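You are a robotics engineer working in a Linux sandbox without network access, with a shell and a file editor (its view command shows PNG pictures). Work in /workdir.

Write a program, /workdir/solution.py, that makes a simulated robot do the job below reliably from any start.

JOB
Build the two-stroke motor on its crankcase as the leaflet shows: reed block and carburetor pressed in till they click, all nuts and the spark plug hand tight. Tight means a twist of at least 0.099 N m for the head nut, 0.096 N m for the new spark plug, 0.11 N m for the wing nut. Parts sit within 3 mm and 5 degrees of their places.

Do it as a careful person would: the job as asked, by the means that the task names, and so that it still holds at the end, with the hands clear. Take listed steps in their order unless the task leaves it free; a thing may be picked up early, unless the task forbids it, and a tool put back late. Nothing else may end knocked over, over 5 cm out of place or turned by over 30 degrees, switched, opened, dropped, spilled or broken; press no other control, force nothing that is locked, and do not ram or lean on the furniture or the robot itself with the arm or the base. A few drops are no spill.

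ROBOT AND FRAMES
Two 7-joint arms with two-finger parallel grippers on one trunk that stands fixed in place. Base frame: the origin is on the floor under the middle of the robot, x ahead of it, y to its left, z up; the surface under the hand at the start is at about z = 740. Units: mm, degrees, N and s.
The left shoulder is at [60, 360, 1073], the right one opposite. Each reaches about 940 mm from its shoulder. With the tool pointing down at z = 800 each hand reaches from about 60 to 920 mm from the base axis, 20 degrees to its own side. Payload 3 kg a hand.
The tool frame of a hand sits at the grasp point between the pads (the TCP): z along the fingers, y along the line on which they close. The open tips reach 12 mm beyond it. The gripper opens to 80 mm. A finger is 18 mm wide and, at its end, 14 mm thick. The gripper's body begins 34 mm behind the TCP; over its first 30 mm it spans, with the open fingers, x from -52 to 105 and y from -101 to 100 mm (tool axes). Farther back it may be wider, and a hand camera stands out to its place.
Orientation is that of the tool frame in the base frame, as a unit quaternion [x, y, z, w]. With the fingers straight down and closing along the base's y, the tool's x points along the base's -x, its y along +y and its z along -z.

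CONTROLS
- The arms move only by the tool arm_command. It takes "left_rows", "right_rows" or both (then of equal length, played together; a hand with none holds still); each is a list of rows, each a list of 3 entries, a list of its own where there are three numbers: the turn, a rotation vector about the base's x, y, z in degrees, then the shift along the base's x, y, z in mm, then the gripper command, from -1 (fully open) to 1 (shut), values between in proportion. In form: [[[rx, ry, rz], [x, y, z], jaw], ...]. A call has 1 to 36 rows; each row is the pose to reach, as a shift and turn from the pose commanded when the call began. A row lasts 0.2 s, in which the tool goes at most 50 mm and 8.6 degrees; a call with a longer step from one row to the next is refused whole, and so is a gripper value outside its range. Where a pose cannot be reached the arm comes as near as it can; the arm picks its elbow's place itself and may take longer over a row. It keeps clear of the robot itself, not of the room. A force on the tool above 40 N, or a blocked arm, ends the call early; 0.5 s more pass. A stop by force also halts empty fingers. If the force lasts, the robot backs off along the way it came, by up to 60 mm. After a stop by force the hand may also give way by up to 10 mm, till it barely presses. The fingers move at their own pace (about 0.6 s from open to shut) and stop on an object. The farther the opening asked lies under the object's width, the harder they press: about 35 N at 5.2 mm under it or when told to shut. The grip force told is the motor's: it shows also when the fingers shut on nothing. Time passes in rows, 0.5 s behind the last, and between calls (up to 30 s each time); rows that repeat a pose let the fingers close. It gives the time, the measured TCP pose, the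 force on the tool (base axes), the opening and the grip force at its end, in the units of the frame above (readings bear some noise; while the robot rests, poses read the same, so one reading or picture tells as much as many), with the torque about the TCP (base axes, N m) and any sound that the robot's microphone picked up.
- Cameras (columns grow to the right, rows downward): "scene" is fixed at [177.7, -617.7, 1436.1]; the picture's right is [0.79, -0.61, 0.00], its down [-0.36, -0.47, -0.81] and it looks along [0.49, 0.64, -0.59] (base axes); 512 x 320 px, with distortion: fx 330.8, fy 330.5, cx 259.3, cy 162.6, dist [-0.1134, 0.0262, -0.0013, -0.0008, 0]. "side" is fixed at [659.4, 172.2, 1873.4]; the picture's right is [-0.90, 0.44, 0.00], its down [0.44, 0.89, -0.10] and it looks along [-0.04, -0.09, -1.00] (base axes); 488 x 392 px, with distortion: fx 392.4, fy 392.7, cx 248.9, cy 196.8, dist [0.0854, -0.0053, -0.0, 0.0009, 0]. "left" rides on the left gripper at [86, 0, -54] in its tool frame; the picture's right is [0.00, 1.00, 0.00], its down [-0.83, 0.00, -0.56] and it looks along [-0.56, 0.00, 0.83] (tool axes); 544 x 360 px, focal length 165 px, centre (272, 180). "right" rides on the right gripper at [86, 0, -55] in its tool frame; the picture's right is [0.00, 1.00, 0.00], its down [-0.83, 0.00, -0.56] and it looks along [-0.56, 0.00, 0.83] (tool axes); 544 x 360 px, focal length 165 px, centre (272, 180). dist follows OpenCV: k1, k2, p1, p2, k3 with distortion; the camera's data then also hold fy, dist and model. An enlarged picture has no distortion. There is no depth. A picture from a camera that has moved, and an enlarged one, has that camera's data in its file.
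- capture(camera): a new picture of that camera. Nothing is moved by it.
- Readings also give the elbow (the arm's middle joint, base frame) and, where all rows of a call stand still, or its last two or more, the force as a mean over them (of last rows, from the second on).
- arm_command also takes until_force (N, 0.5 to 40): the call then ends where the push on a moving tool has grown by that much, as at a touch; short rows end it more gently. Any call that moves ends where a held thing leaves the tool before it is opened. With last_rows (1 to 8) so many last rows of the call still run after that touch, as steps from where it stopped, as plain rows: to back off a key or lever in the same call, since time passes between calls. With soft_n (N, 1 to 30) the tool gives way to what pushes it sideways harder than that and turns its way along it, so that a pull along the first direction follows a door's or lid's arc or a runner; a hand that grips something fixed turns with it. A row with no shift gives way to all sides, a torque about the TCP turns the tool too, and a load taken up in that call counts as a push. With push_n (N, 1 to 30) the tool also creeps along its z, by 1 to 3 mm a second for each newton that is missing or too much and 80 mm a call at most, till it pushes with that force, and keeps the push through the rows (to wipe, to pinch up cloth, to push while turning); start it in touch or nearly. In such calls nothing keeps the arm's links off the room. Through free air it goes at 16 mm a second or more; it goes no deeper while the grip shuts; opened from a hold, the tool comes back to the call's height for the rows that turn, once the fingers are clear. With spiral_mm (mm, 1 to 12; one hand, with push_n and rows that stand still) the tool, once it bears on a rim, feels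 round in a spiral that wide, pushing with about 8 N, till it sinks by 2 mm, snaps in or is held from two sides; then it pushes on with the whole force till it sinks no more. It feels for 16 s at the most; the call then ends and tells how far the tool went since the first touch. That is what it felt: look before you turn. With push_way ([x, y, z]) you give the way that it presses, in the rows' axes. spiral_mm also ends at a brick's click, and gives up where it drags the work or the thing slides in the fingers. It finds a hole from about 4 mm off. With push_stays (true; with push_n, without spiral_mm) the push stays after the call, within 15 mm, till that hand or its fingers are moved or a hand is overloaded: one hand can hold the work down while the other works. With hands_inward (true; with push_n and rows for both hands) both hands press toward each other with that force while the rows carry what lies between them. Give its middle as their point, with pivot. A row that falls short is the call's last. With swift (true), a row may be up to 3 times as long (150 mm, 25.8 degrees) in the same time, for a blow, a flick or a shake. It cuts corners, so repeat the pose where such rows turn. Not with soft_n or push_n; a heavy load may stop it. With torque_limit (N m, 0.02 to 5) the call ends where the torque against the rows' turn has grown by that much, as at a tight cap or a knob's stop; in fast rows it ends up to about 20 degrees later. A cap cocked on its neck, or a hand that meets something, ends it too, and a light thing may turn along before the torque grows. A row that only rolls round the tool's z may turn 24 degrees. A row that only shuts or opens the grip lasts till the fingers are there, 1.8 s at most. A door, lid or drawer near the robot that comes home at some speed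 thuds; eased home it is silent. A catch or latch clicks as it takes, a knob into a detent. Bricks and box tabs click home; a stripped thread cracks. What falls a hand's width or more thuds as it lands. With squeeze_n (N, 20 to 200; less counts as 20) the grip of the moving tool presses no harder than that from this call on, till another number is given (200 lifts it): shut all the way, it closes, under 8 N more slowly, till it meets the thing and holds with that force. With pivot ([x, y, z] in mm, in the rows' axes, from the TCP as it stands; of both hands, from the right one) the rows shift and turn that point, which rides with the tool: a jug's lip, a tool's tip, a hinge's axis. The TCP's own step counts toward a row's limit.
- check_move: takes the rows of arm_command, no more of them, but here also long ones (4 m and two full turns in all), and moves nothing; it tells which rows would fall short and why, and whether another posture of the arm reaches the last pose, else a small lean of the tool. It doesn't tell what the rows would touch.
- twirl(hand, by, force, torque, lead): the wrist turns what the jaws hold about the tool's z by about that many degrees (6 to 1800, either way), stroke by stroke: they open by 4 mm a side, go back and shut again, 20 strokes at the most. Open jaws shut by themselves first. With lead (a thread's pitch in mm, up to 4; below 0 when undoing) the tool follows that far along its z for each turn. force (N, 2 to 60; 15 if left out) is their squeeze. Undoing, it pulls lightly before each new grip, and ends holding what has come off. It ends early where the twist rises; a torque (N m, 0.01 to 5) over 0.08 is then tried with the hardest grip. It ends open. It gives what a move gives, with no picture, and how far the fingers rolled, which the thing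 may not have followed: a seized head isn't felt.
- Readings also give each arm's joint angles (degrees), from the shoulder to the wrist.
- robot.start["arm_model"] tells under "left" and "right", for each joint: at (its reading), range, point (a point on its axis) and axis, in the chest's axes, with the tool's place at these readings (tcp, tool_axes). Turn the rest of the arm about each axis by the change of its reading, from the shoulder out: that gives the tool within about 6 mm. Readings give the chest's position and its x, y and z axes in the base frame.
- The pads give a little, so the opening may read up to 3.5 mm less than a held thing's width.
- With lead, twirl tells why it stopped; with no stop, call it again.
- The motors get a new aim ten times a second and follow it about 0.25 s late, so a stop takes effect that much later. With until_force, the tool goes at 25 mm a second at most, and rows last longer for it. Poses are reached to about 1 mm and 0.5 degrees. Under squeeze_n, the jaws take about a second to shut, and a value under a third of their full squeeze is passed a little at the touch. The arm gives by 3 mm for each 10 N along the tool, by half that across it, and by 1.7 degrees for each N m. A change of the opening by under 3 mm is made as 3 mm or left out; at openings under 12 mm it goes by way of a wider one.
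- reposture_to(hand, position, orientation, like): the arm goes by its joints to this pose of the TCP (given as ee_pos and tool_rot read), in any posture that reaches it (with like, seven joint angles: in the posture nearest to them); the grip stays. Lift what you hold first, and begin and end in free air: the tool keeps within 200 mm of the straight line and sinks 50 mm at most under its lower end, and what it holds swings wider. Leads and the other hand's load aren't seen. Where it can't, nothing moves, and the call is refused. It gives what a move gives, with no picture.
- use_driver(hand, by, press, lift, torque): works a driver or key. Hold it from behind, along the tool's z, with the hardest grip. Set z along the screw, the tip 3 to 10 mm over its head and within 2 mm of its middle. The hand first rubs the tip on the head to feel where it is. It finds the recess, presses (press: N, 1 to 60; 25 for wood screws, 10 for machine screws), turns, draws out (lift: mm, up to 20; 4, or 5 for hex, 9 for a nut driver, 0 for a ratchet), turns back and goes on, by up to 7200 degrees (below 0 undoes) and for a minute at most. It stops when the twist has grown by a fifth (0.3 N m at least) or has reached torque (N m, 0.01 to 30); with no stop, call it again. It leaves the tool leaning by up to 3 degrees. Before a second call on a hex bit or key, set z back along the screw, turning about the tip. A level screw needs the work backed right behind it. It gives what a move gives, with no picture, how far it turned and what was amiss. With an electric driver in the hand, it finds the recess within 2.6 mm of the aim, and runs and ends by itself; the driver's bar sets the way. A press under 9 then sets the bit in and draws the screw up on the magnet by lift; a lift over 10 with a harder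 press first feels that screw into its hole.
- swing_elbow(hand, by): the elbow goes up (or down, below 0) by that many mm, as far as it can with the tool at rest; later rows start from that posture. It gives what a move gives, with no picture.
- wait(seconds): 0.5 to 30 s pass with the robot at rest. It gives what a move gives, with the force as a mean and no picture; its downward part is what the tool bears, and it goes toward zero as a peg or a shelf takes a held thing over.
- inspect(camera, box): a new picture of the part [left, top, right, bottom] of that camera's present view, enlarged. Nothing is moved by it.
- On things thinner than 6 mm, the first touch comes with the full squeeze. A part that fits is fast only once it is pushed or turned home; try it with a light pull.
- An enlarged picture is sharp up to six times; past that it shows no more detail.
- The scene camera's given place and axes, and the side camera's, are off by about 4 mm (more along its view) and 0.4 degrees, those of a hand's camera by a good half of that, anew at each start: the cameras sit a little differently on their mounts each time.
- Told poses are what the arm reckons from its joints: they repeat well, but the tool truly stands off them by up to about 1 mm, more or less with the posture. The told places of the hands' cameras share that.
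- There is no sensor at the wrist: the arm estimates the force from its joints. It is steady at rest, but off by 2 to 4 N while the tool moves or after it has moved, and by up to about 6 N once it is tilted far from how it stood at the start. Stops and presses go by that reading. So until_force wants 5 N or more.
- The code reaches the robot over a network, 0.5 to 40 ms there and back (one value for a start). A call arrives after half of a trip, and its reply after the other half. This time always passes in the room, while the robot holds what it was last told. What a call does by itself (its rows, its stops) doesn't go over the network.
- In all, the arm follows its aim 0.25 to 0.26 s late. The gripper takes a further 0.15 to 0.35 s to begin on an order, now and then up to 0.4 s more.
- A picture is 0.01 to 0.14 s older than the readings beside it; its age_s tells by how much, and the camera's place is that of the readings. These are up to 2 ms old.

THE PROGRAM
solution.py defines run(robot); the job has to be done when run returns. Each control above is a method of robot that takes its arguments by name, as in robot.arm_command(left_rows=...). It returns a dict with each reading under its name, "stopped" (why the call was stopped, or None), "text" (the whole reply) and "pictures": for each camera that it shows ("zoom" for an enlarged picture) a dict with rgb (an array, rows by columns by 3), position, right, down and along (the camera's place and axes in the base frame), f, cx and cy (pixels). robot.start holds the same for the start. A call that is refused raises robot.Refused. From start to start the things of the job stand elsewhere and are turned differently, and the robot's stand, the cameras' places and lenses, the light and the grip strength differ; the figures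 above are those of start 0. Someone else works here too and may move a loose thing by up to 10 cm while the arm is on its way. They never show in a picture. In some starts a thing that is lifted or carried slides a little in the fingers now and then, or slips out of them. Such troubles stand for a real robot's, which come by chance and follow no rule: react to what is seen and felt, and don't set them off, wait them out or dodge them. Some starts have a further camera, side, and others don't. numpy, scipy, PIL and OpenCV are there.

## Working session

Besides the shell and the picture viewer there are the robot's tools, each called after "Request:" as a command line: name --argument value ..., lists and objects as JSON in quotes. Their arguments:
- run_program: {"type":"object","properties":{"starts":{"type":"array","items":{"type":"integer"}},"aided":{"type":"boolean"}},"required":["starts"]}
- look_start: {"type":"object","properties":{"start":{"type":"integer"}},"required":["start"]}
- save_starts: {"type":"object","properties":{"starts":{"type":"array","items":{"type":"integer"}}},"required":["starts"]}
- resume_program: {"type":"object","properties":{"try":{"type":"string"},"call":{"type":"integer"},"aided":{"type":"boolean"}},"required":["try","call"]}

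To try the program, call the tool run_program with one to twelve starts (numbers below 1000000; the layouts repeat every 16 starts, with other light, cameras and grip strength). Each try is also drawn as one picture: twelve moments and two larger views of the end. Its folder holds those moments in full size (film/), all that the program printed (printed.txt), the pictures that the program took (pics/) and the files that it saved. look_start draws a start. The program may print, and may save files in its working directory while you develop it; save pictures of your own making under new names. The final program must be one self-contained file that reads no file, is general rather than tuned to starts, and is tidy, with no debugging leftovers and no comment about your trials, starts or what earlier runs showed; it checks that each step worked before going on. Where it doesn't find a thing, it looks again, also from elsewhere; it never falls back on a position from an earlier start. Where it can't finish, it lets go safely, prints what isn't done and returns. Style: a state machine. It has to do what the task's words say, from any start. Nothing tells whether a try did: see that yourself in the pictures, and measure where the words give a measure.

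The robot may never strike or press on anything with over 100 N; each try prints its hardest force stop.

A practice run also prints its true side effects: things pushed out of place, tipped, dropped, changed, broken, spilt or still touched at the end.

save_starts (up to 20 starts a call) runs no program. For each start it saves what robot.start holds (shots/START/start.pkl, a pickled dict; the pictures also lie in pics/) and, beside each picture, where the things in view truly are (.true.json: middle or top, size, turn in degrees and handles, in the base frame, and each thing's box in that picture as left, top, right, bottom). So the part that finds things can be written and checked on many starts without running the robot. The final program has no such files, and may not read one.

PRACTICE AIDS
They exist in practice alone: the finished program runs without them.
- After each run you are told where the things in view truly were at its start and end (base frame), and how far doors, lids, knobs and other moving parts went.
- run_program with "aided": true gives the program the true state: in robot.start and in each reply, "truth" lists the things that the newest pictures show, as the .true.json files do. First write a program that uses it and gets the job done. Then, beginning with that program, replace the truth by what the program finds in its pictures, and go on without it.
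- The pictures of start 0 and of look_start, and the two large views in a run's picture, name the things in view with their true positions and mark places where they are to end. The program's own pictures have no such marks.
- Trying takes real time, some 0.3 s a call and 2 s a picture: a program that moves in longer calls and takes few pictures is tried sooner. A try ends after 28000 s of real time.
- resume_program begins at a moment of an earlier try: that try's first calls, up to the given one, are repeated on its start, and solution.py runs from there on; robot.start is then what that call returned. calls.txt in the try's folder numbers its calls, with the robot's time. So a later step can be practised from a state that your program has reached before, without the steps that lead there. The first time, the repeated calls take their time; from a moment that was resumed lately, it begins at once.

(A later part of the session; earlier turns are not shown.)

```bash
cd /workdir/dev; cat p3b_parts.py p4_hand.py p5_plan.py p5b_find.py
```

```text
# ---------------------------------------------------------------- the parts and the leaflet's steps

@dataclass(frozen=True)
class Grip:
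    """How the fingers may take a part: across what width, with their ends how high over the part's origin, from which
    sides, leaning how far about the closing line (pitch) and across it (rock), and where along the part's x."""
    width: float
    tips: tuple
    angles: tuple
    pitch: int = 0
    rock: int = 0
    places: tuple = (0,)
    room: float = 8.0
    squeeze: float = 200.0
    give: float = 4.0
    held_shape: Shape = None

    @property
    def open_gap(self):
        return self.width + 2 * self.room


@dataclass(frozen=True)
class Tint:
    """Limits of a top face's colour: log of red over green, and of green over blue."""
    radius: float
    height: float
    red: tuple = (-0.25, 0.28)
    yellow: tuple = (-0.25, 0.28)


@dataclass(frozen=True, eq=False)
class Kind:
    """A kind of part. It lies `rest` above the bench, meets its guide `entry` above its seat and may be let go
    between the two heights of `release` above it."""
    name: str
    shape: Shape
    rest: float
    tint: Tint
    grips: tuple
    entry: float
    release: tuple
    finish: str = "drop"
    clear: float = 0.5


@dataclass(eq=False)
class Thing:
    kind: Kind
    pose: np.ndarray

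    @property
    def solids(self):
        return self.kind.shape.placed(self.pose)


BY_SIDES, BY_ENDS = (0, 180), (90, 270)
BY_FLATS = tuple(range(30, 390, 60))
ALL_ROUND = tuple(range(0, 360, 15))
GASKET_GRIPS = (Grip(58, (-7.5,), BY_SIDES, pitch=25, places=(0, -10, 10), squeeze=20),)

BASE_GASKET = Kind("base gasket", GASKET, 20, Tint(23, 1.5, (-1.5, -0.15), (-0.2, 0.8)), GASKET_GRIPS, STUD_TOP, (8, 66))
BARREL = Kind("cylinder", CYLINDER, 0, Tint(23, 52),
              (Grip(58, (29, 35, 41), BY_SIDES, pitch=30, rock=8, places=(0, -10, 10)),
               Grip(23.4, (33, 39), BY_ENDS, pitch=25, places=(27.3,), room=3)), 90.5, (0, 24))
HEAD_GASKET = Kind("head gasket", GASKET, 20, Tint(23, 1.5, (0.1, 1.0), (0.1, 1.0)), GASKET_GRIPS, 38.5, (9, 18))
CYLINDER_HEAD = Kind("cylinder head", HEAD, 0, Tint(7.5, 27),
                     (Grip(58, (4, 9, 13), BY_SIDES, pitch=30, rock=8),), 37, (0, 6), clear=0.45)
HEAD_WASHER = Kind("washer", WASHER, 18, Tint(5.3, 4, (-0.2, 0.6), (0.25, 1.4)),
                   (Grip(14.2, (-6.3,), ALL_ROUND, room=6),), 13, (7.3, 9.5))
HEAD_NUT = Kind("head nut", NUT, 0, Tint(5, 12), (Grip(13, (2,), BY_FLATS, room=6),), 9, (0, 0), "screw")
SPARK_PLUG = Kind("spark plug", PLUG, RACK_HEIGHT, Tint(1, 55),
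                  (Grip(10.9, (24,), ALL_ROUND, pitch=50),), 10, (0, 0), "screw", 0.45)
REED_BLOCK = Kind("reed block", REED, RACK_HEIGHT, Tint(12.8, 21),
                  (Grip(30.8, (10.5,), ALL_ROUND, pitch=50, room=6, squeeze=20, give=16, held_shape=FLANGE),),
                  20, (0, 0), "press")
CARB = Kind("carburetor", CARBURETOR, RACK_HEIGHT, Tint(12, 42),
            (Grip(4.6, (44,), ALL_ROUND, pitch=50),), 10, (0, 0), "press", 0.45)
FILTER_DISH = Kind("filter dish", DISH, 0, Tint(19, 3), (Grip(56, (2,), ALL_ROUND, pitch=25),), 43, (0, 0))
PLEATED_FILTER = Kind("pleated filter", FILTER, 0, Tint(18, 27.3, (0.3, 1.5), (0.2, 1.2)),
                      (Grip(47, (12,), ALL_ROUND, pitch=25, squeeze=20),), 40, (0, 0))
FILTER_COVER = Kind("filter cover", COVER, 0, Tint(18, 9.7, (0.3, 1.8), (-0.3, 0.3)),
                    (Grip(56, (2,), ALL_ROUND, pitch=25),), 12, (0, 0))
WING = Kind("wing nut", WING_NUT, 0, Tint(4.7, 9), (Grip(31, (5,), BY_ENDS, room=6),), 9, (0, 0), "screw", 0.38)

CROSSWISE = [STUDS[index] for index in (3, 0, 1, 2)]

# Each step: the part, its seat in the crankcase's frame, and the part that guides it where the crankcase doesn't.
STEPS = [
    (BASE_GASKET, (0, 0, 0), None),
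    (BARREL, (0, 0, 1.5), None),
    (HEAD_GASKET, (0, 0, 53.5), None),
    (CYLINDER_HEAD, (0, 0, 55), None),
    *((HEAD_WASHER, (*stud, 79), None) for stud in CROSSWISE),
    *((HEAD_NUT, (*stud, 83), None) for stud in CROSSWISE),
    (SPARK_PLUG, (0, 0, 83), CYLINDER_HEAD),
    (REED_BLOCK, (*PORT, 0), None),
    (CARB, (*PORT, 21), REED_BLOCK),
    (FILTER_DISH, (*PORT, 63), CARB),
    (PLEATED_FILTER, (*PORT, 66), CARB),
    (FILTER_COVER, (*PORT, 88), CARB),
    (WING, (*PORT, 97), CARB),
]


# ---------------------------------------------------------------- the arms

FULL_GAP = 80.0
TIP = 12.0
WRIST_BACK, WRIST_ASIDE, FULL_STRETCH = 207.0, 88.0, 719.0
ROW_SHIFT, ROW_TURN, ROWS_PER_CALL = 45.0, 8.0, 36
MAX_ZOOM = 6.0

GRIPPER_BODY = [Solid(20, 102, 8, -95, -34), Solid(16, 16, 0, -83, -44, (-36, 0)), Solid(14, 14, 0, -78, -48, (93, 0)),
                Solid(30, 8, 0, -80, -52, (50, 0)), disc(46, -250, -90)]


def finger_solids(gap):
    return [solid for side in (-1, 1) for solid in (Solid(9, 7, 0, -8, TIP, (0, side * (gap / 2 + 7))),
                                                    Solid(10.5, 13, 0, -34, -8, (0, side * (gap / 2 + 13))))]


def between(start, end, share):
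    return nudged(start, share * pose_error(start, end))


class Hand:
    """One arm with its gripper and camera."""

    def __init__(self, robot, side):
        self.robot, self.side, self.sign = robot, side, 1 if side == "left" else -1
        self.reading = robot.start
        model = robot.start["arm_model"][side]
        chest = np.array(robot.start["chest axes"], float)
        self.shoulder = np.array(robot.start["chest position"], float) + np.array(model["point"][0]) @ chest
        self.roll_range = model["range"][-1]
        self.correction, self.offset = np.eye(4), np.zeros(3)
        self.first_view = View(robot.start["pictures"][side], self.correction)
        self.mount = inverse(self.pose) @ self.first_view.told
        self.asked_gap, self.aim = FULL_GAP, self.pose

    @property
    def pose(self):
        pose = frame(self.reading[self.side + "_ee_pos"])
        pose[:3, :3] = Rotation.from_quat(self.reading[self.side + "_tool_rot"]).as_matrix()
        return pose

    @property
    def gap(self):
        return float(self.reading[self.side + "_finger_gap"])

    @property
    def force(self):
        return np.array(self.reading[self.side + "_wrist_force"], float)

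    # What the arm can reach

    def inward(self, place, axis):
        """The direction across the tool's axis in which the wrist joint lies."""
        way = self.shoulder - place
        return unit(way - (way @ axis) * axis)

    def wrist(self, pose):
        return pose[:3, 3] - WRIST_BACK * pose[:3, 2] + WRIST_ASIDE * self.inward(pose[:3, 3], pose[:3, 2])

    def spare_reach(self, pose):
        return FULL_STRETCH - norm(self.wrist(pose) - self.shoulder)

    def roll(self, pose):
        """The angle that the last joint takes at this pose."""
        inward = self.inward(pose[:3, 3], pose[:3, 2])
        angle = self.sign * math.degrees(math.atan2(inward @ pose[:3, 1], inward @ pose[:3, 0]))
        middle = sum(self.roll_range) / 2
        return middle + wrapped(angle - middle)

    def spare_roll(self, pose):
        roll = self.roll(pose)
        return min(roll - self.roll_range[0], self.roll_range[1] - roll)

    def posed(self, place, axis, roll):
        axis = unit(np.asarray(axis, float))
        inward, pose = self.inward(place, axis), frame(place)
        pose[:3, :3] = np.column_stack([inward, np.cross(axis, inward), axis])
        return pose @ frame(yaw=-self.sign * roll)

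    def leaning(self, place, lean, roll):
        """The tool at this place with its fingers leaning away from the shoulder by so many degrees."""
        place = np.asarray(place, float)
        return self.posed(place, -UP - math.tan(math.radians(lean)) * self.inward(place, UP), roll)

    def route(self, start, end, count):
        """Poses from start to end along which the last joint stays within its range."""
        shares = np.arange(1, count + 1) / count
        first, last = self.roll(start), self.roll(end)
        if abs(last - first) < 45:
            return [between(start, end, share) for share in shares]
        blends = [(1 - share) * start + share * end for share in shares]
        return [self.posed(blend[:3, 3], blend[:3, 2], first + share * (last - first)) for blend, share in zip(blends, shares)]

    # Moving

    def send(self, control, **arguments):
        self.reading = getattr(self.robot, control)(**arguments)
        self.aim = self.pose
        return self.reading["stopped"]

    def command(self, steps, **options):
        """Plays steps, each a shift and a turn from the present aim; tells why the call stopped, if it did."""
        jaw = float(np.clip(1 - 2 * self.asked_gap / FULL_GAP, -1, 1))
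        rows = [[np.degrees(step[3:]).tolist(), step[:3].tolist(), jaw] for step in steps]
        aim = nudged(self.aim, steps[-1])
        stop = self.send("arm_command", **{self.side + "_rows": rows}, **options)
        if not stop and norm((aim - self.pose)[:3, 3]) < 2.5 and norm(turn_between(aim, self.pose)) < 1.5:
            self.aim = between(aim, self.pose, 0.25)
        return stop

    def move(self, *goals, pace=ROW_SHIFT, **options):
        """Goes through the poses at so many mm a row; tells why it stopped short, if it did."""
        poses, start = [], self.aim
        for goal in goals:
            turn = max(norm(turn_between(start, goal)), abs(self.roll(goal) - self.roll(start)))
            count = max(1, math.ceil(norm(goal[:3, 3] - start[:3, 3]) / pace), math.ceil(turn / ROW_TURN))
            while True:
                leg = self.route(start, goal, count)
                if all(norm(turn_between(a, b)) <= ROW_TURN for a, b in zip([start] + leg, leg)):
                    break
                count += 1
            poses, start = poses + leg, goal
        while poses:
            steps = [pose_error(self.aim, pose) for pose in poses[:ROWS_PER_CALL]]
            steps = list(itertools.takewhile(lambda step: norm(step[3:]) < 3.0, steps))
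            stop = self.command(steps, **options)
            if stop:
                return stop
            poses = poses[len(steps):]
        return None

    def set_gap(self, gap, **options):
        self.asked_gap = gap
        return self.command([np.zeros(6)], **options)

    # Looking

    def settle_mount(self, poses, views):
        """Parts the camera's told place into its mount on the tool and an offset that is the same at all poses."""
        rows = np.vstack([np.hstack([pose[:3, :3], np.eye(3)[:, :2]]) for pose in poses])
        apart = np.concatenate([(view.told - pose)[:3, 3] for pose, view in zip(poses, views)])
        self.mount[:3, 3], self.offset[:2] = np.split(np.linalg.lstsq(rows, apart, rcond=None)[0], [3])
        turns = Rotation.from_matrix([pose[:3, :3].T @ view.told[:3, :3] for pose, view in zip(poses, views)])
        self.mount[:3, :3] = turns.mean().as_matrix()
        for view in views:
            view.told = view.pose = shifted(view.told, -self.offset)

    def look(self, points, zoom=None):
        """An enlarged picture of the points. At a given zoom it is pieced together from as many as that takes."""
        base = self.first_view
        local = apply(inverse(self.pose @ self.mount @ self.correction), points)
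        pixels = np.clip(base.centre + 0.5 + base.focal * local[:, :2] / np.maximum(local[:, 2:], 20), 0, base.size)
        low, high = pixels.min(0), pixels.max(0)
        zoom = zoom or float(np.clip(np.min(base.size / np.maximum(high - low, 1)), 1.1, MAX_ZOOM))
        tile = base.size / zoom
        counts = np.clip(np.ceil((high - low) / tile - 0.15), 1, int(zoom)).astype(int)
        corner = np.clip((low + high - counts * tile) / 2, 0, base.size - counts * tile)
        boxes = [[corner + tile * (column, row) for column in range(counts[0])] for row in range(counts[1])]
        tiles = [[self.robot.inspect(camera=self.side, box=np.r_[box, box + tile].tolist())["pictures"]["zoom"]
                  for box in row] for row in boxes]
        view = View({**tiles[0][0], "rgb": np.vstack([np.hstack([one["rgb"] for one in row]) for row in tiles])},
                    self.correction, self.offset)
        view.tool = view.told @ inverse(self.mount)
        view.blockers = [solid.placed(view.tool) for solid in finger_solids(self.gap) + GRIPPER_BODY[:1]]
        return view


# ---------------------------------------------------------------- planning grasps and ways

MARGINS = (2, 4, 7, 12)
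LEAST_REACH, LEAST_ROLL = 7.0, 12.0


class Terrain:
    """The heights of all that stands on the bench, on a 1 mm grid, widened by each of the margins."""
    CORNER, SIZE = np.array([380, -850]), np.array([800, 1600])

    def __init__(self, solids, bench):
        points = np.vstack([solid.points(1.5) for solid in solids])
        heights = np.full(self.SIZE, bench, np.float32)
        np.maximum.at(heights, self.cells(points), points[:, 2].astype(np.float32))
        self.maps = []
        for more in np.diff((0, *MARGINS)):
            heights = cv2.dilate(heights, cv2.getStructuringElement(cv2.MORPH_ELLIPSE, (2 * more + 1, 2 * more + 1)))
            self.maps.append(heights)

    def cells(self, points):
        return tuple(np.clip(np.rint(points[:, :2] - self.CORNER).astype(int), 0, self.SIZE - 1).T)

    def headroom(self, points):
        """For each margin, how far the points are at least above the terrain."""
        cells = self.cells(points)
        return np.array([np.min(points[:, 2] - heights[cells]) for heights in self.maps])


BODY_POINTS = np.vstack([solid.points(3 if index < 4 else 12) for index, solid in enumerate(GRIPPER_BODY)])
BODY_POINTS = BODY_POINTS[(BODY_POINTS[:, 2] > -90) | (np.hypot(*BODY_POINTS[:, :2].T) < 47)]
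ARM_RING = ring(55, -50, count=12)[:, :3]


@functools.lru_cache(maxsize=None)
def finger_points(gap):
    return np.vstack([solid.points(3) for solid in finger_solids(gap)])


def headroom(hand, pose, gap, terrain):
    """For each margin, how far the hand could sink from this pose before it comes that near to anything."""
    wrist = hand.wrist(pose)
    arm = [wrist + share * (hand.shoulder - wrist) + ARM_RING for share in (0, 0.1, 0.2)]
    body = terrain.headroom(np.vstack([apply(pose, BODY_POINTS), *arm])) - MARGINS
    return np.minimum(body, terrain.headroom(apply(pose, finger_points(gap))) - 1.0)


def strain(hand, pose, gap, terrain, give=0.0):
    """How awkward a pose is, infinite where it can't be taken, and how far it has to be raised (`give` at most)."""
    reach, roll = hand.spare_reach(pose), hand.spare_roll(pose)
    if reach < LEAST_REACH or roll < LEAST_ROLL:
        return math.inf, 0.0
    room = headroom(hand, pose, gap, terrain)
    if room[0] + give < 0:
        return math.inf, 0.0
    raised = max(0.0, -room[1] if room[1] + give >= 0 else -room[0])
    tightness = np.dot(room + raised < 0, (0, 18, 6, 3))
    return tightness + 0.3 * raised + max(0, 25 - reach) + 0.3 * max(0, 50 - roll) + 0.02 * abs(hand.roll(pose)), raised


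def hold_for(tip, place, angle, pitch):
    """The tool's pose in the frame of the part that it holds."""
    lean = math.radians(pitch)
    return frame((place, 0, tip + TIP * math.cos(lean) + 9 * abs(math.sin(lean))), angle, 180 + pitch)


@functools.lru_cache(maxsize=None)
def holds_of(kind):
    """All holds in which the gripper's body keeps clear of the part, as (grip, tip, place, angle, pitch)."""
    holds = [(grip, *hold) for grip in kind.grips
             for hold in itertools.product(grip.tips, grip.places, grip.angles, range(-grip.pitch, grip.pitch + 1, 5))]
    return [hold for hold in holds
            if all(solid.distance(apply(hold_for(*hold[1:]), BODY_POINTS[::3])).min() > 3 for solid in kind.shape.solids)]


@dataclass
class Plan:
    """One hand's way to take a thing and set it down, turned by `yaw` on its seat and let go `release` above it."""
    cost: float
    hand: Hand
    thing: Thing
    grip: Grip
    hold: np.ndarray
    rock: float
    yaw: float
    release: float

    @property
    def grasp(self):
        return self.thing.pose @ self.hold @ frame(roll=self.rock)


def plans_for(hand, thing, here, seat, there, release, period):
    """All ways in which the hand can take the thing from the terrain `here` to the seat in the terrain `there`.
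    The thing may be turned on the seat by multiples of the period and let go between the heights of `release`."""

    @functools.lru_cache(maxsize=None)
    def setting_down(gap, tip, place, angle, pitch, yaw):
        pose = shifted(seat @ frame(yaw=yaw) @ hold_for(tip, place, angle, pitch), release[0] * UP)
        return strain(hand, pose, gap, there, release[1] - release[0])

    for grip, tip, place, angle, pitch in holds_of(thing.kind):
        hold = hold_for(tip, place, angle, pitch)
        awkward = max(0.8 * pitch, -2 * pitch) + 0.8 * abs(place) + 1.5 * (tip - grip.tips[0])
        cost, rock = min((strain(hand, thing.pose @ hold @ frame(roll=rock), grip.open_gap, here)[0] + 4 * abs(rock), rock)
                         for rock in np.unique(np.linspace(-grip.rock, grip.rock, 7)))
        for yaw in range(0, 360, period) if cost < math.inf else ():
            turns = (angle, pitch, yaw) if place else ((angle + yaw) % 360, pitch, 0)
            more, raised = setting_down(grip.open_gap, tip, place, *turns)
            if more < math.inf:
                yield Plan(awkward + cost + more, hand, thing, grip, hold, rock, yaw, release[0] + raised)


# ---------------------------------------------------------------- finding things

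def lying(shape, shift, rise, turn):
    """A spread for a thing that stands level."""
    return np.array([shift, shift, rise, 0.01, 0.01, turn if shape.period else 0.01])


def has_tint(view, kind, pose):
    tint = kind.tint
    spots = apply(pose, ring(tint.radius, tint.height)[:, :3])
    spots = spots[view.frames(spots) & view.unhidden(spots)]
    if len(spots) < 4:
        return True
    red, green, blue = np.median(np.log(view.colour(spots) + 8), axis=0)
    return tint.red[0] < red - green < tint.red[1] and tint.yellow[0] < green - blue < tint.yellow[1]


def sightings(view, shape, area, height, count, yaw=0.0, span=360.0):
    """The likeliest poses of a level shape at this height within the area (its two corners), as (clarity, pose)."""
    step = max(shape.step, min(shape.radius / 12, 3.0))
    marks = [np.arange(low + 60, high + 59, 120) for low, high in zip(*area)]
    found = [peak for x, y in itertools.product(*marks)
             for peak in peaks(view, shape, frame((x, y, height), yaw), 60 + step, step, span, min(count, 3))]
    poses = [fit([view], shape, pose, lying(shape, 4, 0.5, 8), (3, 2, 1.5))
             for _, pose in sorted(found, key=lambda peak: -peak[0])[:count]]
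    return sorted(((clarity(view, shape, pose) or 0.0, pose) for pose in poses), key=lambda seen: -seen[0])


def apart(first, second):
    reach = max(first.kind.shape.radius, second.kind.shape.radius)
    return norm((first.pose - second.pose)[:2, 3]) > 0.8 * reach


def sort_out(seen, wanted, taken):
    """Of sighted things, clearest first, those that don't stand in another's place, as many of a kind as wanted."""
    chosen = []
    for _, thing in sorted(seen, key=lambda one: -one[0]):
        over = thing.pose[:3, 3] + np.outer(np.arange(2, 200, 4), UP)
        if (sum(other.kind is thing.kind for other in chosen) < wanted.count(thing.kind)
                and all(apart(thing, other) for other in chosen) and all(solid.distance(over).min() > 2 for solid in taken)):
            chosen.append(thing)
    return chosen
```

```bash
cd /workdir/dev; cat p6_job.py; echo ------; cat x_dev.py; echo -----; cat build.py; echo ----; cat e1.py
```

```text
# ---------------------------------------------------------------- the job

HOVER = 75.0
CALIBRATION_POSES = ((0, 0), (0, 75), (30, 0), (0, -75), (0, -150), (35, -160))
SURVEY_SHIFTS = ((0, 0), (-60, 90), (70, -90), (40, 130))
ENGINE_BOX = [(x, y, z) for x, z in ((-50, 0), (135, 0), (-32, 95), (32, 95)) for y in (-38, 38)]
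MAX_SETBACKS = 6


class Stuck(Exception):
    """The job can't go on."""


def around(shape, pose, border):
    points = apply(pose, shape.edges[:, :3])
    return np.vstack([points + border * way for way in np.vstack([np.eye(3), -np.eye(3)])[[0, 1, 3, 4]]])


class Builder:
    """The state machine: each state is a method that does one stage and returns the state that follows."""

    def __init__(self, robot):
        self.hands = [Hand(robot, side) for side in ("left", "right")]
        self.engine = {}
        self.fixtures = {}
        self.loose, self.fitted = [], []
        self.plan = self.spot = self.views = self.held = None
        self.setbacks = self.surveys = 0

    def run(self):
        state = self.find_crankcase
        while state is not None:
            state = state()

    # What is known

    @property
    def step(self):
        return STEPS[len(self.fitted)]

    def bench(self, hand):
        return self.engine[hand][2, 3] - DECK_HEIGHT

    def built(self, hand):
        """The solids of the parts that are on the motor."""
        return [solid for thing in self.fitted for solid in thing.kind.shape.placed(self.engine[hand] @ thing.pose)]

    def terrain(self, hand, without=None):
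        solids = CRANKCASE.placed(self.engine[hand]) + self.built(hand)
        solids += [solid for shape, pose in self.fixtures.items() for solid in shape.placed(pose)]
        solids += [solid for thing in self.loose if thing is not without for solid in thing.solids]
        return Terrain(solids, min(map(self.bench, self.hands)) - 0.5)

    def seat(self, hand):
        """Where the present step's part belongs."""
        _, place, guide = self.step
        seat = frame(place)
        for thing in self.fitted:
            if thing.kind is guide:
                seat[:2, 3] = thing.pose[:2, 3]
        return self.engine[hand] @ seat

    def setback(self, why):
        self.setbacks += 1
        print(f"{self.step[0].name}: {why}")
        if self.setbacks > MAX_SETBACKS:
            raise Stuck(why)

    # Getting about

    def travel(self, hand, goal, load=None):
        """Goes up, across and down to the goal, or as near above it as is safe."""
        for other in self.hands:
            rest = other.leaning(other.shoulder + (330, -other.sign * 30, 40), 0, 0)
            if other is not hand and norm((other.pose - rest)[:3, 3]) > 20:
                self.cross(other, rest)
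        return self.cross(hand, goal, load)

    def cross(self, hand, goal, load=None):
        terrain, start = self.terrain(hand, self.plan.thing if load is not None else None), hand.pose

        def room(pose):
            below = math.inf if load is None else terrain.headroom(apply(pose, load))[-1]
            return min(below, headroom(hand, pose, FULL_GAP, terrain)[-1])

        def lifted(pose, height):
            pose = shifted(pose, (height - pose[2, 3]) * UP)
            while hand.spare_reach(pose) < 4:
                pose = shifted(pose, 3 * hand.inward(pose[:3, 3], UP))
            return pose

        goal = shifted(goal, max(0.0, 3 - room(goal)) * UP)
        height = max(start[2, 3], goal[2, 3])
        level = hand.route(lifted(start, height), lifted(goal, height), 40)
        height += max(0.0, 15 - min(map(room, level)))
        return hand.move(lifted(start, height), lifted(goal, height), goal)

    def motor(self):
        """The crankcase and what is on it as one shape."""
        edges = [moved_edges(thing.kind.shape.edges, thing.pose) for thing in self.fitted if thing.kind.finish != "screw"]
        return Shape([CRANKCASE.edges, *edges],
                     CRANKCASE.solids + [solid for thing in self.fitted for solid in thing.solids], 360, 2.0, 0.1)

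    def register(self, hand, views):
        """Brings the hand's idea of the crankcase's place up to date."""
        spread = np.array([0.1, 0.1, 0.05, 0.01, 0.01, 0.05])
        self.engine[hand] = fit(views, self.motor(), self.engine[hand], spread, (4, 3, 2, 1.5))

    # The states

    def find_crankcase(self):
        area = ((560, -360), (920, 360))
        bench = 740.0
        clear, pose = max((seen for hand in self.hands
                           for seen in sightings(hand.first_view, CRANKCASE, area, bench + DECK_HEIGHT, 2, -90, 120)),
                          key=lambda seen: seen[0])
        self.engine = {hand: pose for hand in self.hands}
        area = (pose[:2, 3] + (80, -120), pose[:2, 3] + (320, 360))
        self.fixtures[LEAFLET] = max((seen for hand in self.hands
                                      for seen in sightings(hand.first_view, LEAFLET, area, bench, 2, -90, 50)),
                                     key=lambda seen: seen[0])[1]
        return self.calibrate_cameras

    def calibrate_cameras(self):
        for hand in self.hands:
            poses, views = [], []
            for lean, roll in CALIBRATION_POSES:
                pose = hand.leaning(apply(self.engine[hand], (30, 0, 30)), lean, roll) @ frame((0, 0, -125))
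                while hand.spare_reach(pose) < 15:
                    pose = shifted(pose, 10 * hand.inward(pose[:3, 3], UP))
                self.travel(hand, pose)
                poses.append(hand.pose)
                views.append(hand.look(apply(self.engine[hand], ENGINE_BOX)))
            hand.settle_mount(poses, views)
            _, pose = peaks(views[0], CRANKCASE, self.engine[hand], 14, 2, 12)[0]
            hand.correction, self.engine[hand] = calibrate(views, CRANKCASE, pose)
        return self.survey

    def survey(self):
        wanted = [kind for kind, _, _ in STEPS[len(self.fitted):]]
        shift = SURVEY_SHIFTS[self.surveys % len(SURVEY_SHIFTS)]
        self.surveys += 1
        seen, supports = [], {shape: [] for shape in (BOARD, RACK) if shape not in self.fixtures}
        for hand in self.hands[::-1]:
            hand.asked_gap = FULL_GAP
            middle = self.engine[hand][:3, 3] + (5, hand.sign * 250, -DECK_HEIGHT)
            eye = middle + (shift[0] - 90, hand.sign * shift[1], 380)
            pose = frame(pitch=187)
            self.travel(hand, shifted(pose, eye - (pose @ hand.mount)[:3, 3]))
            view = hand.look(middle + [(x, y, 0) for x in (-235, 210) for y in (-235, 235)], 4)
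            area = (middle[:2] - 240, middle[:2] + 240)
            for shape in supports:
                supports[shape] += sightings(view, shape, area, middle[2], 3)
            for kind in dict.fromkeys(wanted):
                found = sightings(view, kind.shape, area, middle[2] + kind.rest, wanted.count(kind) + 5)
                seen += [(clear, Thing(kind, pose)) for clear, pose in found if clear > kind.clear and has_tint(view, kind, pose)]
        for shape, found in supports.items():
            clear, pose = max(found, key=lambda one: one[0])
            if clear > 0.5:
                self.fixtures[shape] = pose
        self.loose = sort_out(seen, wanted, CRANKCASE.placed(self.engine[self.hands[0]]) + LEAFLET.placed(self.fixtures[LEAFLET]))
        return self.choose

    def choose(self):
        if len(self.fitted) == len(STEPS):
            return self.finish
        kind = self.step[0]
        things = [thing for thing in self.loose if thing.kind is kind]
        if not things:
            self.setback("not found")
            return self.survey
        terrains = {thing: self.terrain(self.hands[0], thing) for thing in things}
        rise = kind.entry if kind.finish == "screw" else 0.0
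        period = kind.shape.period if kind.shape.period > 60 else 15
        self.spot = None
        plans = [plan for hand in self.hands for thing, terrain in terrains.items()
                 for plan in plans_for(hand, thing, terrain, shifted(self.seat(hand), rise * UP), terrain, kind.release, period)]
        if not plans:
            self.spot = self.free_spot(kind)
            plans = [plan for hand in self.hands for thing, terrain in terrains.items()
                     for plan in plans_for(hand, thing, terrain, self.spot, terrain, (0, 0), 15)]
        if not plans:
            raise Stuck("out of reach")
        self.plan = min(plans, key=lambda plan: plan.cost)
        return self.approach

    def free_spot(self, kind):
        """A bare place on the bench that both hands reach easily."""
        hand = self.hands[0]
        terrain, engine = self.terrain(hand), self.engine[hand]
        patch = square(8, kind.shape.radius + 35) + (self.bench(hand) + 1) * UP
        spots = [np.array([engine[0, 3] - back, y, 0]) for back in range(110, 201, 15) for y in range(-400, 401, 20)]
        spots = [spot for spot in spots if terrain.headroom(spot + patch)[-1] > 0]
        if not spots:
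            raise Stuck("no room to set it down")
        spot = min(spots, key=lambda spot: max(norm((spot - hand.shoulder)[:2]) for hand in self.hands))
        return frame(spot + (self.bench(hand) - kind.shape.hull[:, 2].min()) * UP, yaw_of(engine))

    def approach(self):
        plan = self.plan
        hand, thing, shape = plan.hand, plan.thing, plan.thing.kind.shape
        hand.asked_gap = FULL_GAP
        self.travel(hand, shifted(plan.grasp, HOVER * UP))
        view = hand.look(around(shape, thing.pose, 10))
        _, pose = peaks(view, shape, thing.pose, 10, 0.6 * shape.step, 24)[0]
        pose = fit([view], shape, pose, lying(shape, 3, 0.05, 8))
        if (clarity(view, shape, pose) or 0) < 0.8 * thing.kind.clear:
            self.setback("not where it was")
            return self.survey
        thing.pose = pose
        return self.grip

    def grip(self):
        plan = self.plan
        hand, thing, shape = plan.hand, plan.thing, plan.thing.kind.shape
        hand.set_gap(plan.grip.open_gap)
        stop = hand.move(shifted(plan.grasp, 35 * UP), pace=20) or hand.move(plan.grasp, pace=4, until_force=10)
        if stop:
            hand.move(shifted(hand.pose, HOVER * UP), pace=20)
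            self.setback("the fingers met something: " + stop)
            return self.survey
        for tries_left in (1, 0):
            view = hand.look(around(shape, thing.pose, 4))
            thing.pose, clear = track(view, shape, [thing.pose], square(0.4 * shape.step, 3), 0.4 * shape.step,
                                      lying(shape, 3, 2, 3), np.eye(4))
            off = (plan.grasp - view.tool)[:3, 3] * (1, 1, 0)
            if norm(off) < 0.9 or not tries_left:
                break
            hand.move(shifted(hand.aim, off), until_force=8)
        self.held = inverse(view.tool) @ thing.pose
        note("before", self.held[:3, 3], "plan", inverse(plan.hold)[:3, 3])
        hand.set_gap(0, squeeze_n=plan.grip.squeeze)
        if not -plan.grip.give < hand.gap - plan.grip.width < 2 + 0.4 * abs(plan.rock):
            hand.set_gap(plan.grip.open_gap)
            hand.move(shifted(hand.pose, HOVER * UP), pace=20)
            self.held = None
            self.setback("the grip missed it")
            return self.survey
        self.held[1, 3] = (frame(roll=-plan.rock) @ inverse(plan.hold))[1, 3]
        hand.move(shifted(hand.pose, 25 * UP), pace=6)
        if self.holding():
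            self.study_hold()
        return self.carry

    def holding(self):
        return self.plan.hand.gap > self.plan.grip.width - self.plan.grip.give

    def study_hold(self):
        """Looks where the part now lies in the fingers; tells how clearly it was seen."""
        plan = self.plan
        shape = plan.grip.held_shape or plan.thing.kind.shape
        view = plan.hand.look(around(shape, plan.hand.pose @ self.held, 5))
        step, small = 0.5 * shape.step, shape.radius < 10
        turn = min(6.0, math.degrees(2.5 * step / shape.radius))
        poses = [view.tool @ frame(pitch=turn * pitch, roll=turn * roll) @ self.held
                 for pitch in (0, -1, 1, -2, 2, -3, 3) for roll in (0, -1, 1)]
        shifts = grid(step, (0, 0) if small else (-4, 4), (-2.5, 2.5), (-3, 12))
        spread = np.array([0.1 if small else 1.0, 1, 3, 2, 2, 1.5 if shape.period else 0.01])
        pose, clear = track(view, shape, poses, shifts, step, spread, view.tool)
        held = inverse(view.tool) @ pose
        note("held", held[:3, 3], "slid", (held - self.held)[:3, 3], turn_between(self.held, held), clear)
        self.held = held
        return clear

    def target(self, height):
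        """The tool's pose that holds the part so high over where it is to go."""
        plan = self.plan
        seat = self.seat(plan.hand) if self.spot is None else self.spot
        wanted = seat @ frame(height * UP, plan.yaw)
        if plan.thing.kind.shape.period <= 60:
            wanted = frame(wanted[:3, 3], yaw_of(wanted @ plan.hold @ self.held))
        return wanted @ inverse(self.held)

    def carry(self):
        plan = self.plan
        hand, kind = plan.hand, plan.thing.kind
        entry = kind.entry if self.spot is None else 0.0
        if self.holding():
            self.travel(hand, self.target(entry + 35), apply(self.held, kind.shape.hull))
        if not self.holding():
            return self.lost
        self.study_hold()
        return self.insert if self.spot is None else self.set_down

    def lost(self):
        self.loose.remove(self.plan.thing)
        self.held = None
        raise Stuck("it slipped out")

    def set_down(self):
        plan = self.plan
        hand = plan.hand
        hand.move(self.target(8), pace=15)
        hand.move(self.target(-2), pace=1, until_force=6)
        plan.thing.pose = hand.pose @ self.held
        plan.thing.pose = frame((*plan.thing.pose[:2, 3], self.spot[2, 3]), yaw_of(plan.thing.pose))
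        hand.set_gap(plan.grip.open_gap)
        self.held = None
        hand.move(shifted(hand.pose, 40 * UP), pace=15)
        return self.choose

    def engine_view(self, hand):
        top = self.seat(hand)[:3, 3] + self.step[0].entry * UP
        view = hand.look(top + grid(45, (-45, 45), (-45, 45), (0, 0)) - 12 * UP)
        if self.held is not None:
            view.blockers += self.plan.thing.kind.shape.placed(view.tool @ self.held, 1.5)
        return view

    def height(self):
        """How far the held part is above its seat."""
        return (self.plan.hand.pose @ self.held - self.seat(self.plan.hand))[2, 3]

    def lowest(self):
        """How far down toward its seat the hand may take the part."""
        plan = self.plan
        room = headroom(plan.hand, self.target(0), plan.grip.open_gap, self.terrain(plan.hand, plan.thing))
        return max(plan.thing.kind.release[0] + (inverse(plan.hold) - self.held)[2, 3] * bool(plan.thing.kind.release[0]), -room[0] + 1, 0)

    def insert(self):
        plan = self.plan
        hand, kind = plan.hand, plan.thing.kind
        self.register(hand, [self.engine_view(hand)])
        hand.move(self.target(kind.entry + 8), pace=12)
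        if not self.holding():
            return self.lost
        self.study_hold()
        hand.move(self.target(kind.entry + 3), pace=3)
        plan.release = self.lowest()
        bottom = plan.release if plan.release else -2.0
        entered = max(kind.entry - 6, bottom)
        stop = hand.move(self.target(entered), pace=0.8, until_force=6)
        note("first down to", self.height(), stop is not None)
        if stop and self.height() > kind.entry - 1.8:
            hand.command([np.zeros(6)] * 2, push_n=9, spiral_mm=4, push_way=(-UP).tolist())
            note("spiral to", self.height(), (hand.pose - self.target(0))[:2, 3])
            if self.height() > kind.entry - 1.8:
                raise Stuck("sticks")
        if kind.finish == "screw":
            return self.screw if kind is not SPARK_PLUG else self.regrip
        if self.height() > bottom + 1:
            hand.move(shifted(hand.aim, (bottom - self.height()) * UP), pace=2, until_force=10)
        note("down to", self.height(), "of", plan.release)
        if kind.finish == "press":
            return self.press
        if self.height() > plan.release + 2:
            raise Stuck("sticks")
        return self.release

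    def regrip(self):
        plan = self.plan
        hand, kind, height = plan.hand, plan.thing.kind, self.height()
        hand.set_gap(plan.grip.open_gap)
        self.held = None
        hand.move(shifted(hand.aim, 45 * UP), pace=10)
        top = shifted(self.seat(hand), height * UP)
        plan.hand = hand = max(self.hands, key=lambda hand: hand.spare_reach(top @ hold_for(14, 0, 0, 0)))
        hand.asked_gap = 28
        plan.hold = hold_for(14, 0, 0, 0)
        goal = hand.leaning((shifted(self.seat(hand), height * UP) @ plan.hold)[:3, 3], 0, 0)
        self.travel(hand, shifted(goal, 55 * UP))
        self.register(hand, [self.engine_view(hand)])
        pose = shifted(self.seat(hand), height * UP)
        view = hand.look(around(kind.shape, pose, 8))
        view.blockers += self.motor().placed(self.engine[hand])
        pose, clear = track(view, kind.shape, [turned(pose, yaw) for yaw in (0, 15, 30, 45)], square(0.8, 2), 0.8, np.array([0.1, 0.1, 2, 3, 3, 10]), np.eye(4))
        goal = hand.leaning((shifted(self.seat(hand), height * UP) @ plan.hold)[:3, 3], 0, 0)
        hand.move(goal, pace=4, until_force=8)
        self.held = inverse(hand.pose) @ shifted(self.seat(hand), height * UP)
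        return self.screw

    def screw(self):
        hand = self.plan.hand
        for _ in range(8):
            stop = hand.send("twirl", hand=hand.side, by=1800, force=15, torque=0.16, lead=1.0)
            note("screwed to", self.height())
            if stop:
                break
        if "torque" not in str(stop):
            raise Stuck(stop)
        return self.release

    def press(self):
        hand = self.plan.hand
        hand.move(shifted(hand.aim, -14 * UP), pace=0.7, until_force=30)
        note("pressed to", self.height())
        return self.release

    def release(self):
        plan = self.plan
        hand = plan.hand
        hand.set_gap(plan.grip.open_gap)
        self.held = None
        rise = max(0.0, plan.thing.kind.entry - plan.release)
        hand.move(shifted(hand.pose, rise * UP), pace=8)
        hand.move(shifted(hand.pose, 35 * UP), pace=20)
        return self.verify

    def verify(self):
        plan = self.plan
        hand, kind = plan.hand, plan.thing.kind
        hand.set_gap(FULL_GAP)
        seat = self.seat(hand) @ frame(yaw=plan.yaw)
        view = hand.look(around(kind.shape, seat, 8))
        view.blockers += CRANKCASE.placed(self.engine[hand]) + self.built(hand)
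        poses = [turned(seat, yaw) for yaw in (yaw_steps(kind.shape, 0.5) if kind.finish == "screw" else [0])]
        found, clear = track(view, kind.shape, poses, grid(0.7, (0, 0), (0, 0), (-4, 8)), 0.7, np.array([0.1, 0.1, 3, 0.5, 0.5, 30 if kind.finish == "screw" else 1]), np.eye(4))
        note("verify", (inverse(seat) @ found)[:3, 3], turn_between(seat, found), clear)
        self.loose.remove(plan.thing)
        self.fitted.append(Thing(kind, inverse(self.engine[hand]) @ seat))
        self.setbacks = 0
        return self.choose

    def finish(self):
        return None


def run(robot):
    try:
        Builder(robot).run()
    except Stuck as why:
        print("Not done:", why)
------


# ================================================================ dev hooks
import pickle, time, sys, base64, zlib, builtins, traceback
np.set_printoptions(precision=2, suppress=True, linewidth=200)
_log = []
_n = [0]
def log(*a):
    _log.append(f'[{_n[0]}] ' + ' '.join(str(x) for x in a))
    with open('log.txt', 'a') as f: f.write(_log[-1] + '\n')
def note(*a): log('  NOTE', *[round(x, 2) if isinstance(x, float) else x for x in a])
def print(*a):
    log('PRINT', *a); builtins.print(f'[{_n[0]}]', *a)
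def desc(p): return f'({p[0,3]:.2f},{p[1,3]:.2f},{p[2,3]:.2f}) y{yaw_of(p):.1f} t{tilt_of(p):.1f}'
class Proxy:
    def __init__(s, r): s.r = r; s.start = r.start; s.truth = None
    def __getattr__(s, name):
        def call(**kw):
            r = getattr(s.r, name)(**kw); _n[0] += 1
            if r.get('truth'): s.truth = r['truth']
            if name != 'inspect':
                side = 'left' if 'left_rows' in kw or kw.get('hand') == 'left' else 'right'
                opts = {k: v for k, v in kw.items() if not k.endswith('rows') and k != 'hand'}
                extra = [l for l in r['text'].split('\n') if not l.startswith(('left', 'right', 'time', 'chest'))]
                if side + '_ee_pos' in r:
                    log('   ', name[:5], side[0], len(kw.get(side + '_rows', ())), opts or '', r[side + '_ee_pos'], 'F', r[side + '_wrist_force'], 'M', r[side + '_moment'], 'gap', r[side + '_finger_gap'], r[side + '_finger_force'], 't', r['time'], ' '.join(extra)[:400])
            return r
        return call
SHAPES = {k: v for k, v in list(globals().items()) if isinstance(v, Shape)}
KINDS = {k.name: k for k, _, _ in STEPS}
def sname(shape): return next((k for k, v in SHAPES.items() if v is shape), '?')
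def keep(v): return dict(rgb=v.rgb.astype(np.uint8), pose=v.pose, f=v.focal, centre=v.centre, blockers=[(s.half, s.corner, s.pose) for s in v.blockers])
_fit = fit
_k = [0]
def show(views, shape, pose, out, who):
    cl = [round(clarity(v, shape, out) or 0, 2) for v in views]
    _k[0] += 1
    log('  fit', _k[0], who, sname(shape), desc(out), 'moved', np.r_[(out - pose)[:3, 3], turn_between(pose, out)], cl)
    v = views[-1]
    if v.size[0] <= 1100:
        im = np.ascontiguousarray(v.rgb[:, :, ::-1].astype(np.uint8))
        e, _ = v.seen(shape, out)
        for q in v.outline(e)[1]: cv2.circle(im, tuple(np.round(q * 16).astype(int)), 14, (0, 255, 0), -1, cv2.LINE_AA, 4)
        cv2.imwrite(f'f{_k[0]:03d}_{_n[0]}_{who[:6]}.jpg', im)
def fit(views, shape, pose, spread, *a, **kw):
    out = _fit(views, shape, pose, spread, *a, **kw)
    who = sys._getframe(1).f_code.co_name
    if who not in ('sightings', '<listcomp>', 'track', '<genexpr>'): show(views, shape, pose, out, who)
    return out
_track = track
def track(view, shape, poses, *a, **kw):
    out = _track(view, shape, poses, *a, **kw)
    show([view], shape, poses[0], out[0], sys._getframe(1).f_code.co_name)
    return out
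QUIET = False
_look = Hand.look
def look(self, *a, **kw):
    v = _look(self, *a, **kw)
    with open('views.pkl', 'ab') as f:
        d = keep(v); d['jpg'] = cv2.imencode('.jpg', d.pop('rgb')[:, :, ::-1], [1, 97, cv2.IMWRITE_JPEG_SAMPLING_FACTOR, cv2.IMWRITE_JPEG_SAMPLING_FACTOR_444])[1].tobytes(); pickle.dump((_n[0], self.side, v.tool, self.gap, d), f)
    return v
Hand.look = look
def dump(b):
    th = lambda L: [(t.kind.name, t.pose) for t in L]
    d = dict(n=_n[0], engine=[b.engine[h] for h in b.hands], fixtures={sname(s): p for s, p in b.fixtures.items()}, loose=th(b.loose), fitted=th(b.fitted), surveys=b.surveys,
             hands=[(h.correction, h.asked_gap, h.offset, h.mount) for h in b.hands])
    pickle.dump(d, open(f'state_{_n[0]}.pkl', 'wb'))
def restore(robot, d):
    first = pickle.loads(zlib.decompress(base64.b64decode(FIRST)))
    for s in ('left', 'right'): first['pictures'][s]['rgb'] = np.zeros((360, 544, 3), np.uint8)
    now = robot.start; robot.start = first
    b = Builder(robot); _n[0] = d['n']
    now = robot.r.wait(seconds=0.5); _n[0] += 1
    for h, e, c in zip(b.hands, d['engine'], d['hands']): h.reading = now; h.aim = h.pose; h.correction, h.asked_gap, h.offset, h.mount = c; b.engine[h] = e
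    b.fixtures = {SHAPES[k]: p for k, p in d['fixtures'].items()}
    b.loose = [Thing(KINDS[k], p) for k, p in d['loose']]; b.fitted = [Thing(KINDS[k], p) for k, p in d['fitted']]; b.surveys = d['surveys']
    return b
def _wrap(name):
    f = getattr(Builder, name)
    def g(self):
        if name == 'choose':
            dump(self)
            if len(self.fitted) >= STOP_AT: return None
        t = time.time()
        log(name.upper(), (self.step[0].name if len(self.fitted) < len(STEPS) else ''), len(self.fitted))
        r = f(self)
        if name == 'choose' and self.plan:
            p = self.plan; log('  plan', p.hand.side, round(p.cost), desc(p.thing.pose), 'hold', desc(p.hold @ frame(pitch=180)), 'rock', p.rock, 'yaw', p.yaw, 'rel', round(p.release, 1), 'spot', self.spot is not None and desc(self.spot))
        if name == 'survey': log('  found', len(self.loose), [(t.kind.name, t.pose[:2, 3].round()) for t in self.loose] if len(self.loose) != len(STEPS) - len(self.fitted) else '')
        return r
    g.__name__ = name
    setattr(Builder, name, g)
for _name in STATES.split(): _wrap(_name)
_run = run
def run(robot):
    robot = Proxy(robot); t = time.time()
    try:
        if STATE is None:
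            d = {k: v for k, v in robot.start.items() if k not in ('pictures', 'truth')}
            d['pictures'] = {s: {k: v for k, v in robot.start['pictures'][s].items() if k != 'rgb'} for s in ('left', 'right')}
            pickle.dump(d, open('first.pkl', 'wb'))
            _run(robot)
        else:
            open('first.pkl', 'wb').write(zlib.decompress(base64.b64decode(FIRST)))
            b = restore(robot, pickle.loads(zlib.decompress(base64.b64decode(STATE))))
            Builder.__init__ = lambda self, r: self.__dict__.update(b.__dict__)
            Builder.find_crankcase = EXPERIMENT if 'EXPERIMENT' in globals() else lambda self: self.choose
            _run(robot)
    except Exception:
        print(traceback.format_exc()[-900:])
    log('END', round(time.time() - t))
def tr(self,*names):
    t=self.hands[0].robot.truth or []
    log('TRUTH',*[(x['name'],x['centre'],x['yaw'],x['tilt'],x['foot_top_z']) for x in t if any(n in x['name'] for n in names)])
-----
import sys, glob, base64, zlib, re
# build.py final | dev [stop_at] [state.pkl] [experiment.py]
parts=['p1_geo','p2_view','p3_shapes','p3b_parts','p4_hand','p5_plan','p5b_find','p6_job']
src=''.join(open(f'/workdir/dev/{p}.py').read() for p in parts)
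if sys.argv[1]!='final':
    stop=int(sys.argv[2]) if len(sys.argv)>2 else 99
    job=open('/workdir/dev/p6_job.py').read()
    states=sorted(set(re.findall(r'(?:return|else|state =) self\.(\w+)(?=\s*(?:$|if ))',job,re.M))&set(re.findall(r'def (\w+)\(self\)',job))-{'step'})
    src+=f'\nSTOP_AT={stop}\nSTATES={" ".join(states)!r}\n'
    enc=lambda f:base64.b64encode(zlib.compress(open(f,'rb').read())).decode()
    if len(sys.argv)>3:
        src+=f'STATE={enc(sys.argv[3])!r}\nFIRST={enc(sys.argv[3].rsplit("/",1)[0]+"/first.pkl")!r}\n'
    else: src+='STATE=None\n'
    src+=open('/workdir/dev/x_dev.py').read()
    if len(sys.argv)>4: src+=open(sys.argv[4]).read()
open('/workdir/solution.py','w').write(src); compile(src,'s','exec'); print(len(src.split('\n')),'lines')
----
def EXPERIMENT(self):
    self.choose(); self.approach(); self.grip(); self.carry()
    plan=self.plan; hand=plan.hand; kind=plan.thing.kind
    self.register(hand, [self.engine_view(hand)])
    hand.move(self.target(kind.entry + 8), pace=12); self.study_hold()
    hand.move(self.target(kind.entry + 2), pace=3)
    hand.move(self.target(7), pace=1)
    nut=shifted(hand.pose@self.held,-2*UP); self.held=None
    hand.set_gap(40)
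    def see():
        view=hand.look(around(kind.shape,nut,5))
        p,c=track(view,kind.shape,[turned(nut,y) for y in (0,-8,8,-16,16)],grid(0.5,(-1,1),(-1,1),(-3,3)),0.5,np.array([1,1,3,.5,.5,10]),np.eye(4))
        log('nut in tool',(inverse(view.tool)@p)[:3,3],'h',(p-self.seat(hand))[:3,3],'yaw',round(yaw_of(p),1),round(c,2)); return p
    for i in range(16):
        nut=see()
        if i%3==0: tr(self,'wing','carb','reed')
        goal=min((nut@hold_for(6.5,0,a,0) for a in (90,270)),key=lambda g:abs(hand.roll(g)+130))
        hand.move(goal)
        hand.set_gap(0,squeeze_n=200)
        hand.move(shifted(hand.aim,-5*UP),pace=2)
        before=hand.pose
        stop=hand.send("twirl", hand=hand.side, by=150, force=30, torque=0.15, lead=0.8)
        hand.asked_gap=40
        nut=turned(nut,yaw_of(hand.pose)-yaw_of(before))
        hand.move(shifted(hand.pose,4*UP))
        if stop: break
    see(); tr(self,'wing','carb','reed')
    return None
```

```bash
cd /workdir; cat dev/lg.sh; grep -n "twirl" runs/015_start0/log.txt | cut -c1-420 | head -8; echo; grep -h "twirl" runs/019_start0/log.txt runs/02*_start0/log.txt | cut -c1-480 | head -20
```

```text
#!/bin/bash
# lg.sh run [from] [to] [all]
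awk -v a=${2:-0} -v b=${3:-99999} -v all=${4:-0} '{n=substr($1,2)+0; if(n>=a&&n<=b&&(all||$0!~/arm_c/||$0~/stopped|heard/)) print}' runs/$1/log.txt | grep -v -E '^\[[0-9]+\] (APPROACH|GRIP|CARRY|INSERT|RELEASE|VERIFY|FIND|CALIB)' | sed -E 's/ +/ /g; s/; the commanded pose is now the measured one//; s/(\[ |\[)/[/g' | cut -c1-${W:-230}
347:[235]     twirl l 0 {'by': 1800, 'force': 15, 'torque': 0.16, 'lead': 1.0} [755.3, 53.5, 919.7] F [-1.5, 0.2, 0.5] M [-0.03, -0.21, -0.15] gap 24.3 0.1 t 435.2 fingers rolled: 1070.0 strokes: 7
349:[236]     twirl l 0 {'by': 1800, 'force': 15, 'torque': 0.16, 'lead': 1.0} [755.7, 53.3, 916.9] F [-0.7, -0.2, 0.7] M [0.09, -0.15, -0.03] gap 24.3 0.1 t 495.8 fingers rolled: 890.0 strokes: 6
351:[237]     twirl l 0 {'by': 1800, 'force': 15, 'torque': 0.16, 'lead': 1.0} [755.3, 53.4, 915.9] F [-1.0, -0.9, 1.5] M [0.1, -0.19, -0.1] gap 23.7 0.0 t 530.0 fingers rolled: 235.0 strokes: 4 stopped: the twist at the wrist rose to the torque asked for
389:[259]     twirl l 0 {'by': 1800, 'force': 15, 'torque': 0.16, 'lead': 1.0} [715.8, 107.1, 920.4] F [-1.1, 0.3, 1.1] M [0.04, -0.2, 0.02] gap 24.3 0.1 t 617.4 fingers rolled: 1080.0 strokes: 7
391:[260]     twirl l 0 {'by': 1800, 'force': 15, 'torque': 0.16, 'lead': 1.0} [715.6, 107.1, 919.3] F [-1.3, -0.5, 1.0] M [0.23, -0.16, 0.0] gap 23.7 0.1 t 678.7 fingers rolled: 900.0 strokes: 6
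393:[261]     twirl l 0 {'by': 1800, 'force': 15, 'torque': 0.16, 'lead': 1.0} [714.9, 107.3, 919.4] F [-0.7, -1.4, 0.3] M [0.16, -0.23, -0.06] gap 21.8 0.0 t 712.8 fingers rolled: 209.0 strokes: 4 stopped: the twist at the wrist rose to the torque asked for
459:[302]     twirl l 0 {'by': 1800, 'force': 15, 'torque': 0.16, 'lead': 1.0} [755.5, 107.5, 921.2] F [-0.8, -1.3, 1.0] M [0.16, -0.07, 0.04] gap 21.8 0.0 t 830.8 fingers rolled: 1080.0 strokes: 7
461:[303]     twirl l 0 {'by': 1800, 'force': 15, 'torque': 0.16, 'lead': 1.0} [755.5, 107.4, 918.6] F [-1.0, -1.0, 0.2] M [0.15, -0.04, -0.12] gap 21.8 0.0 t 891.5 fingers rolled: 900.0 strokes: 6

[519]     twirl r 0 {'by': 1800, 'force': 15, 'torque': 0.16, 'lead': 1.0} [735.3, -21.5, 937.9] F [-1.3, -2.6, 1.6] M [0.04, 0.17, -0.17] gap 30.1 20.4 t 1497.7 heard: snap fingers rolled: 87.0 strokes: 2 stopped: it has come off its thread and is still held
[523]     twirl r 0 {'by': 400, 'force': 6, 'torque': 0.14, 'lead': 0.8} [734.9, -21.3, 937.3] F [0.0, -1.1, 0.6] M [-0.09, 0.01, 0.17] gap 30.1 20.9 t 1490.3 heard: pop fingers rolled: 60.0 strokes: 1 stopped: it has come off its thread and is still held
[524]     twirl r 0 {'by': 150, 'force': 30, 'torque': 0.15, 'lead': 0.8} [734.6, -21.5, 939.7] F [0.4, 0.0, 0.1] M [-0.17, -0.15, 0.01] gap 29.8 35.4 t 1495.0 fingers rolled: 60.0 strokes: 1 stopped: it has come off its thread and is still held
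```

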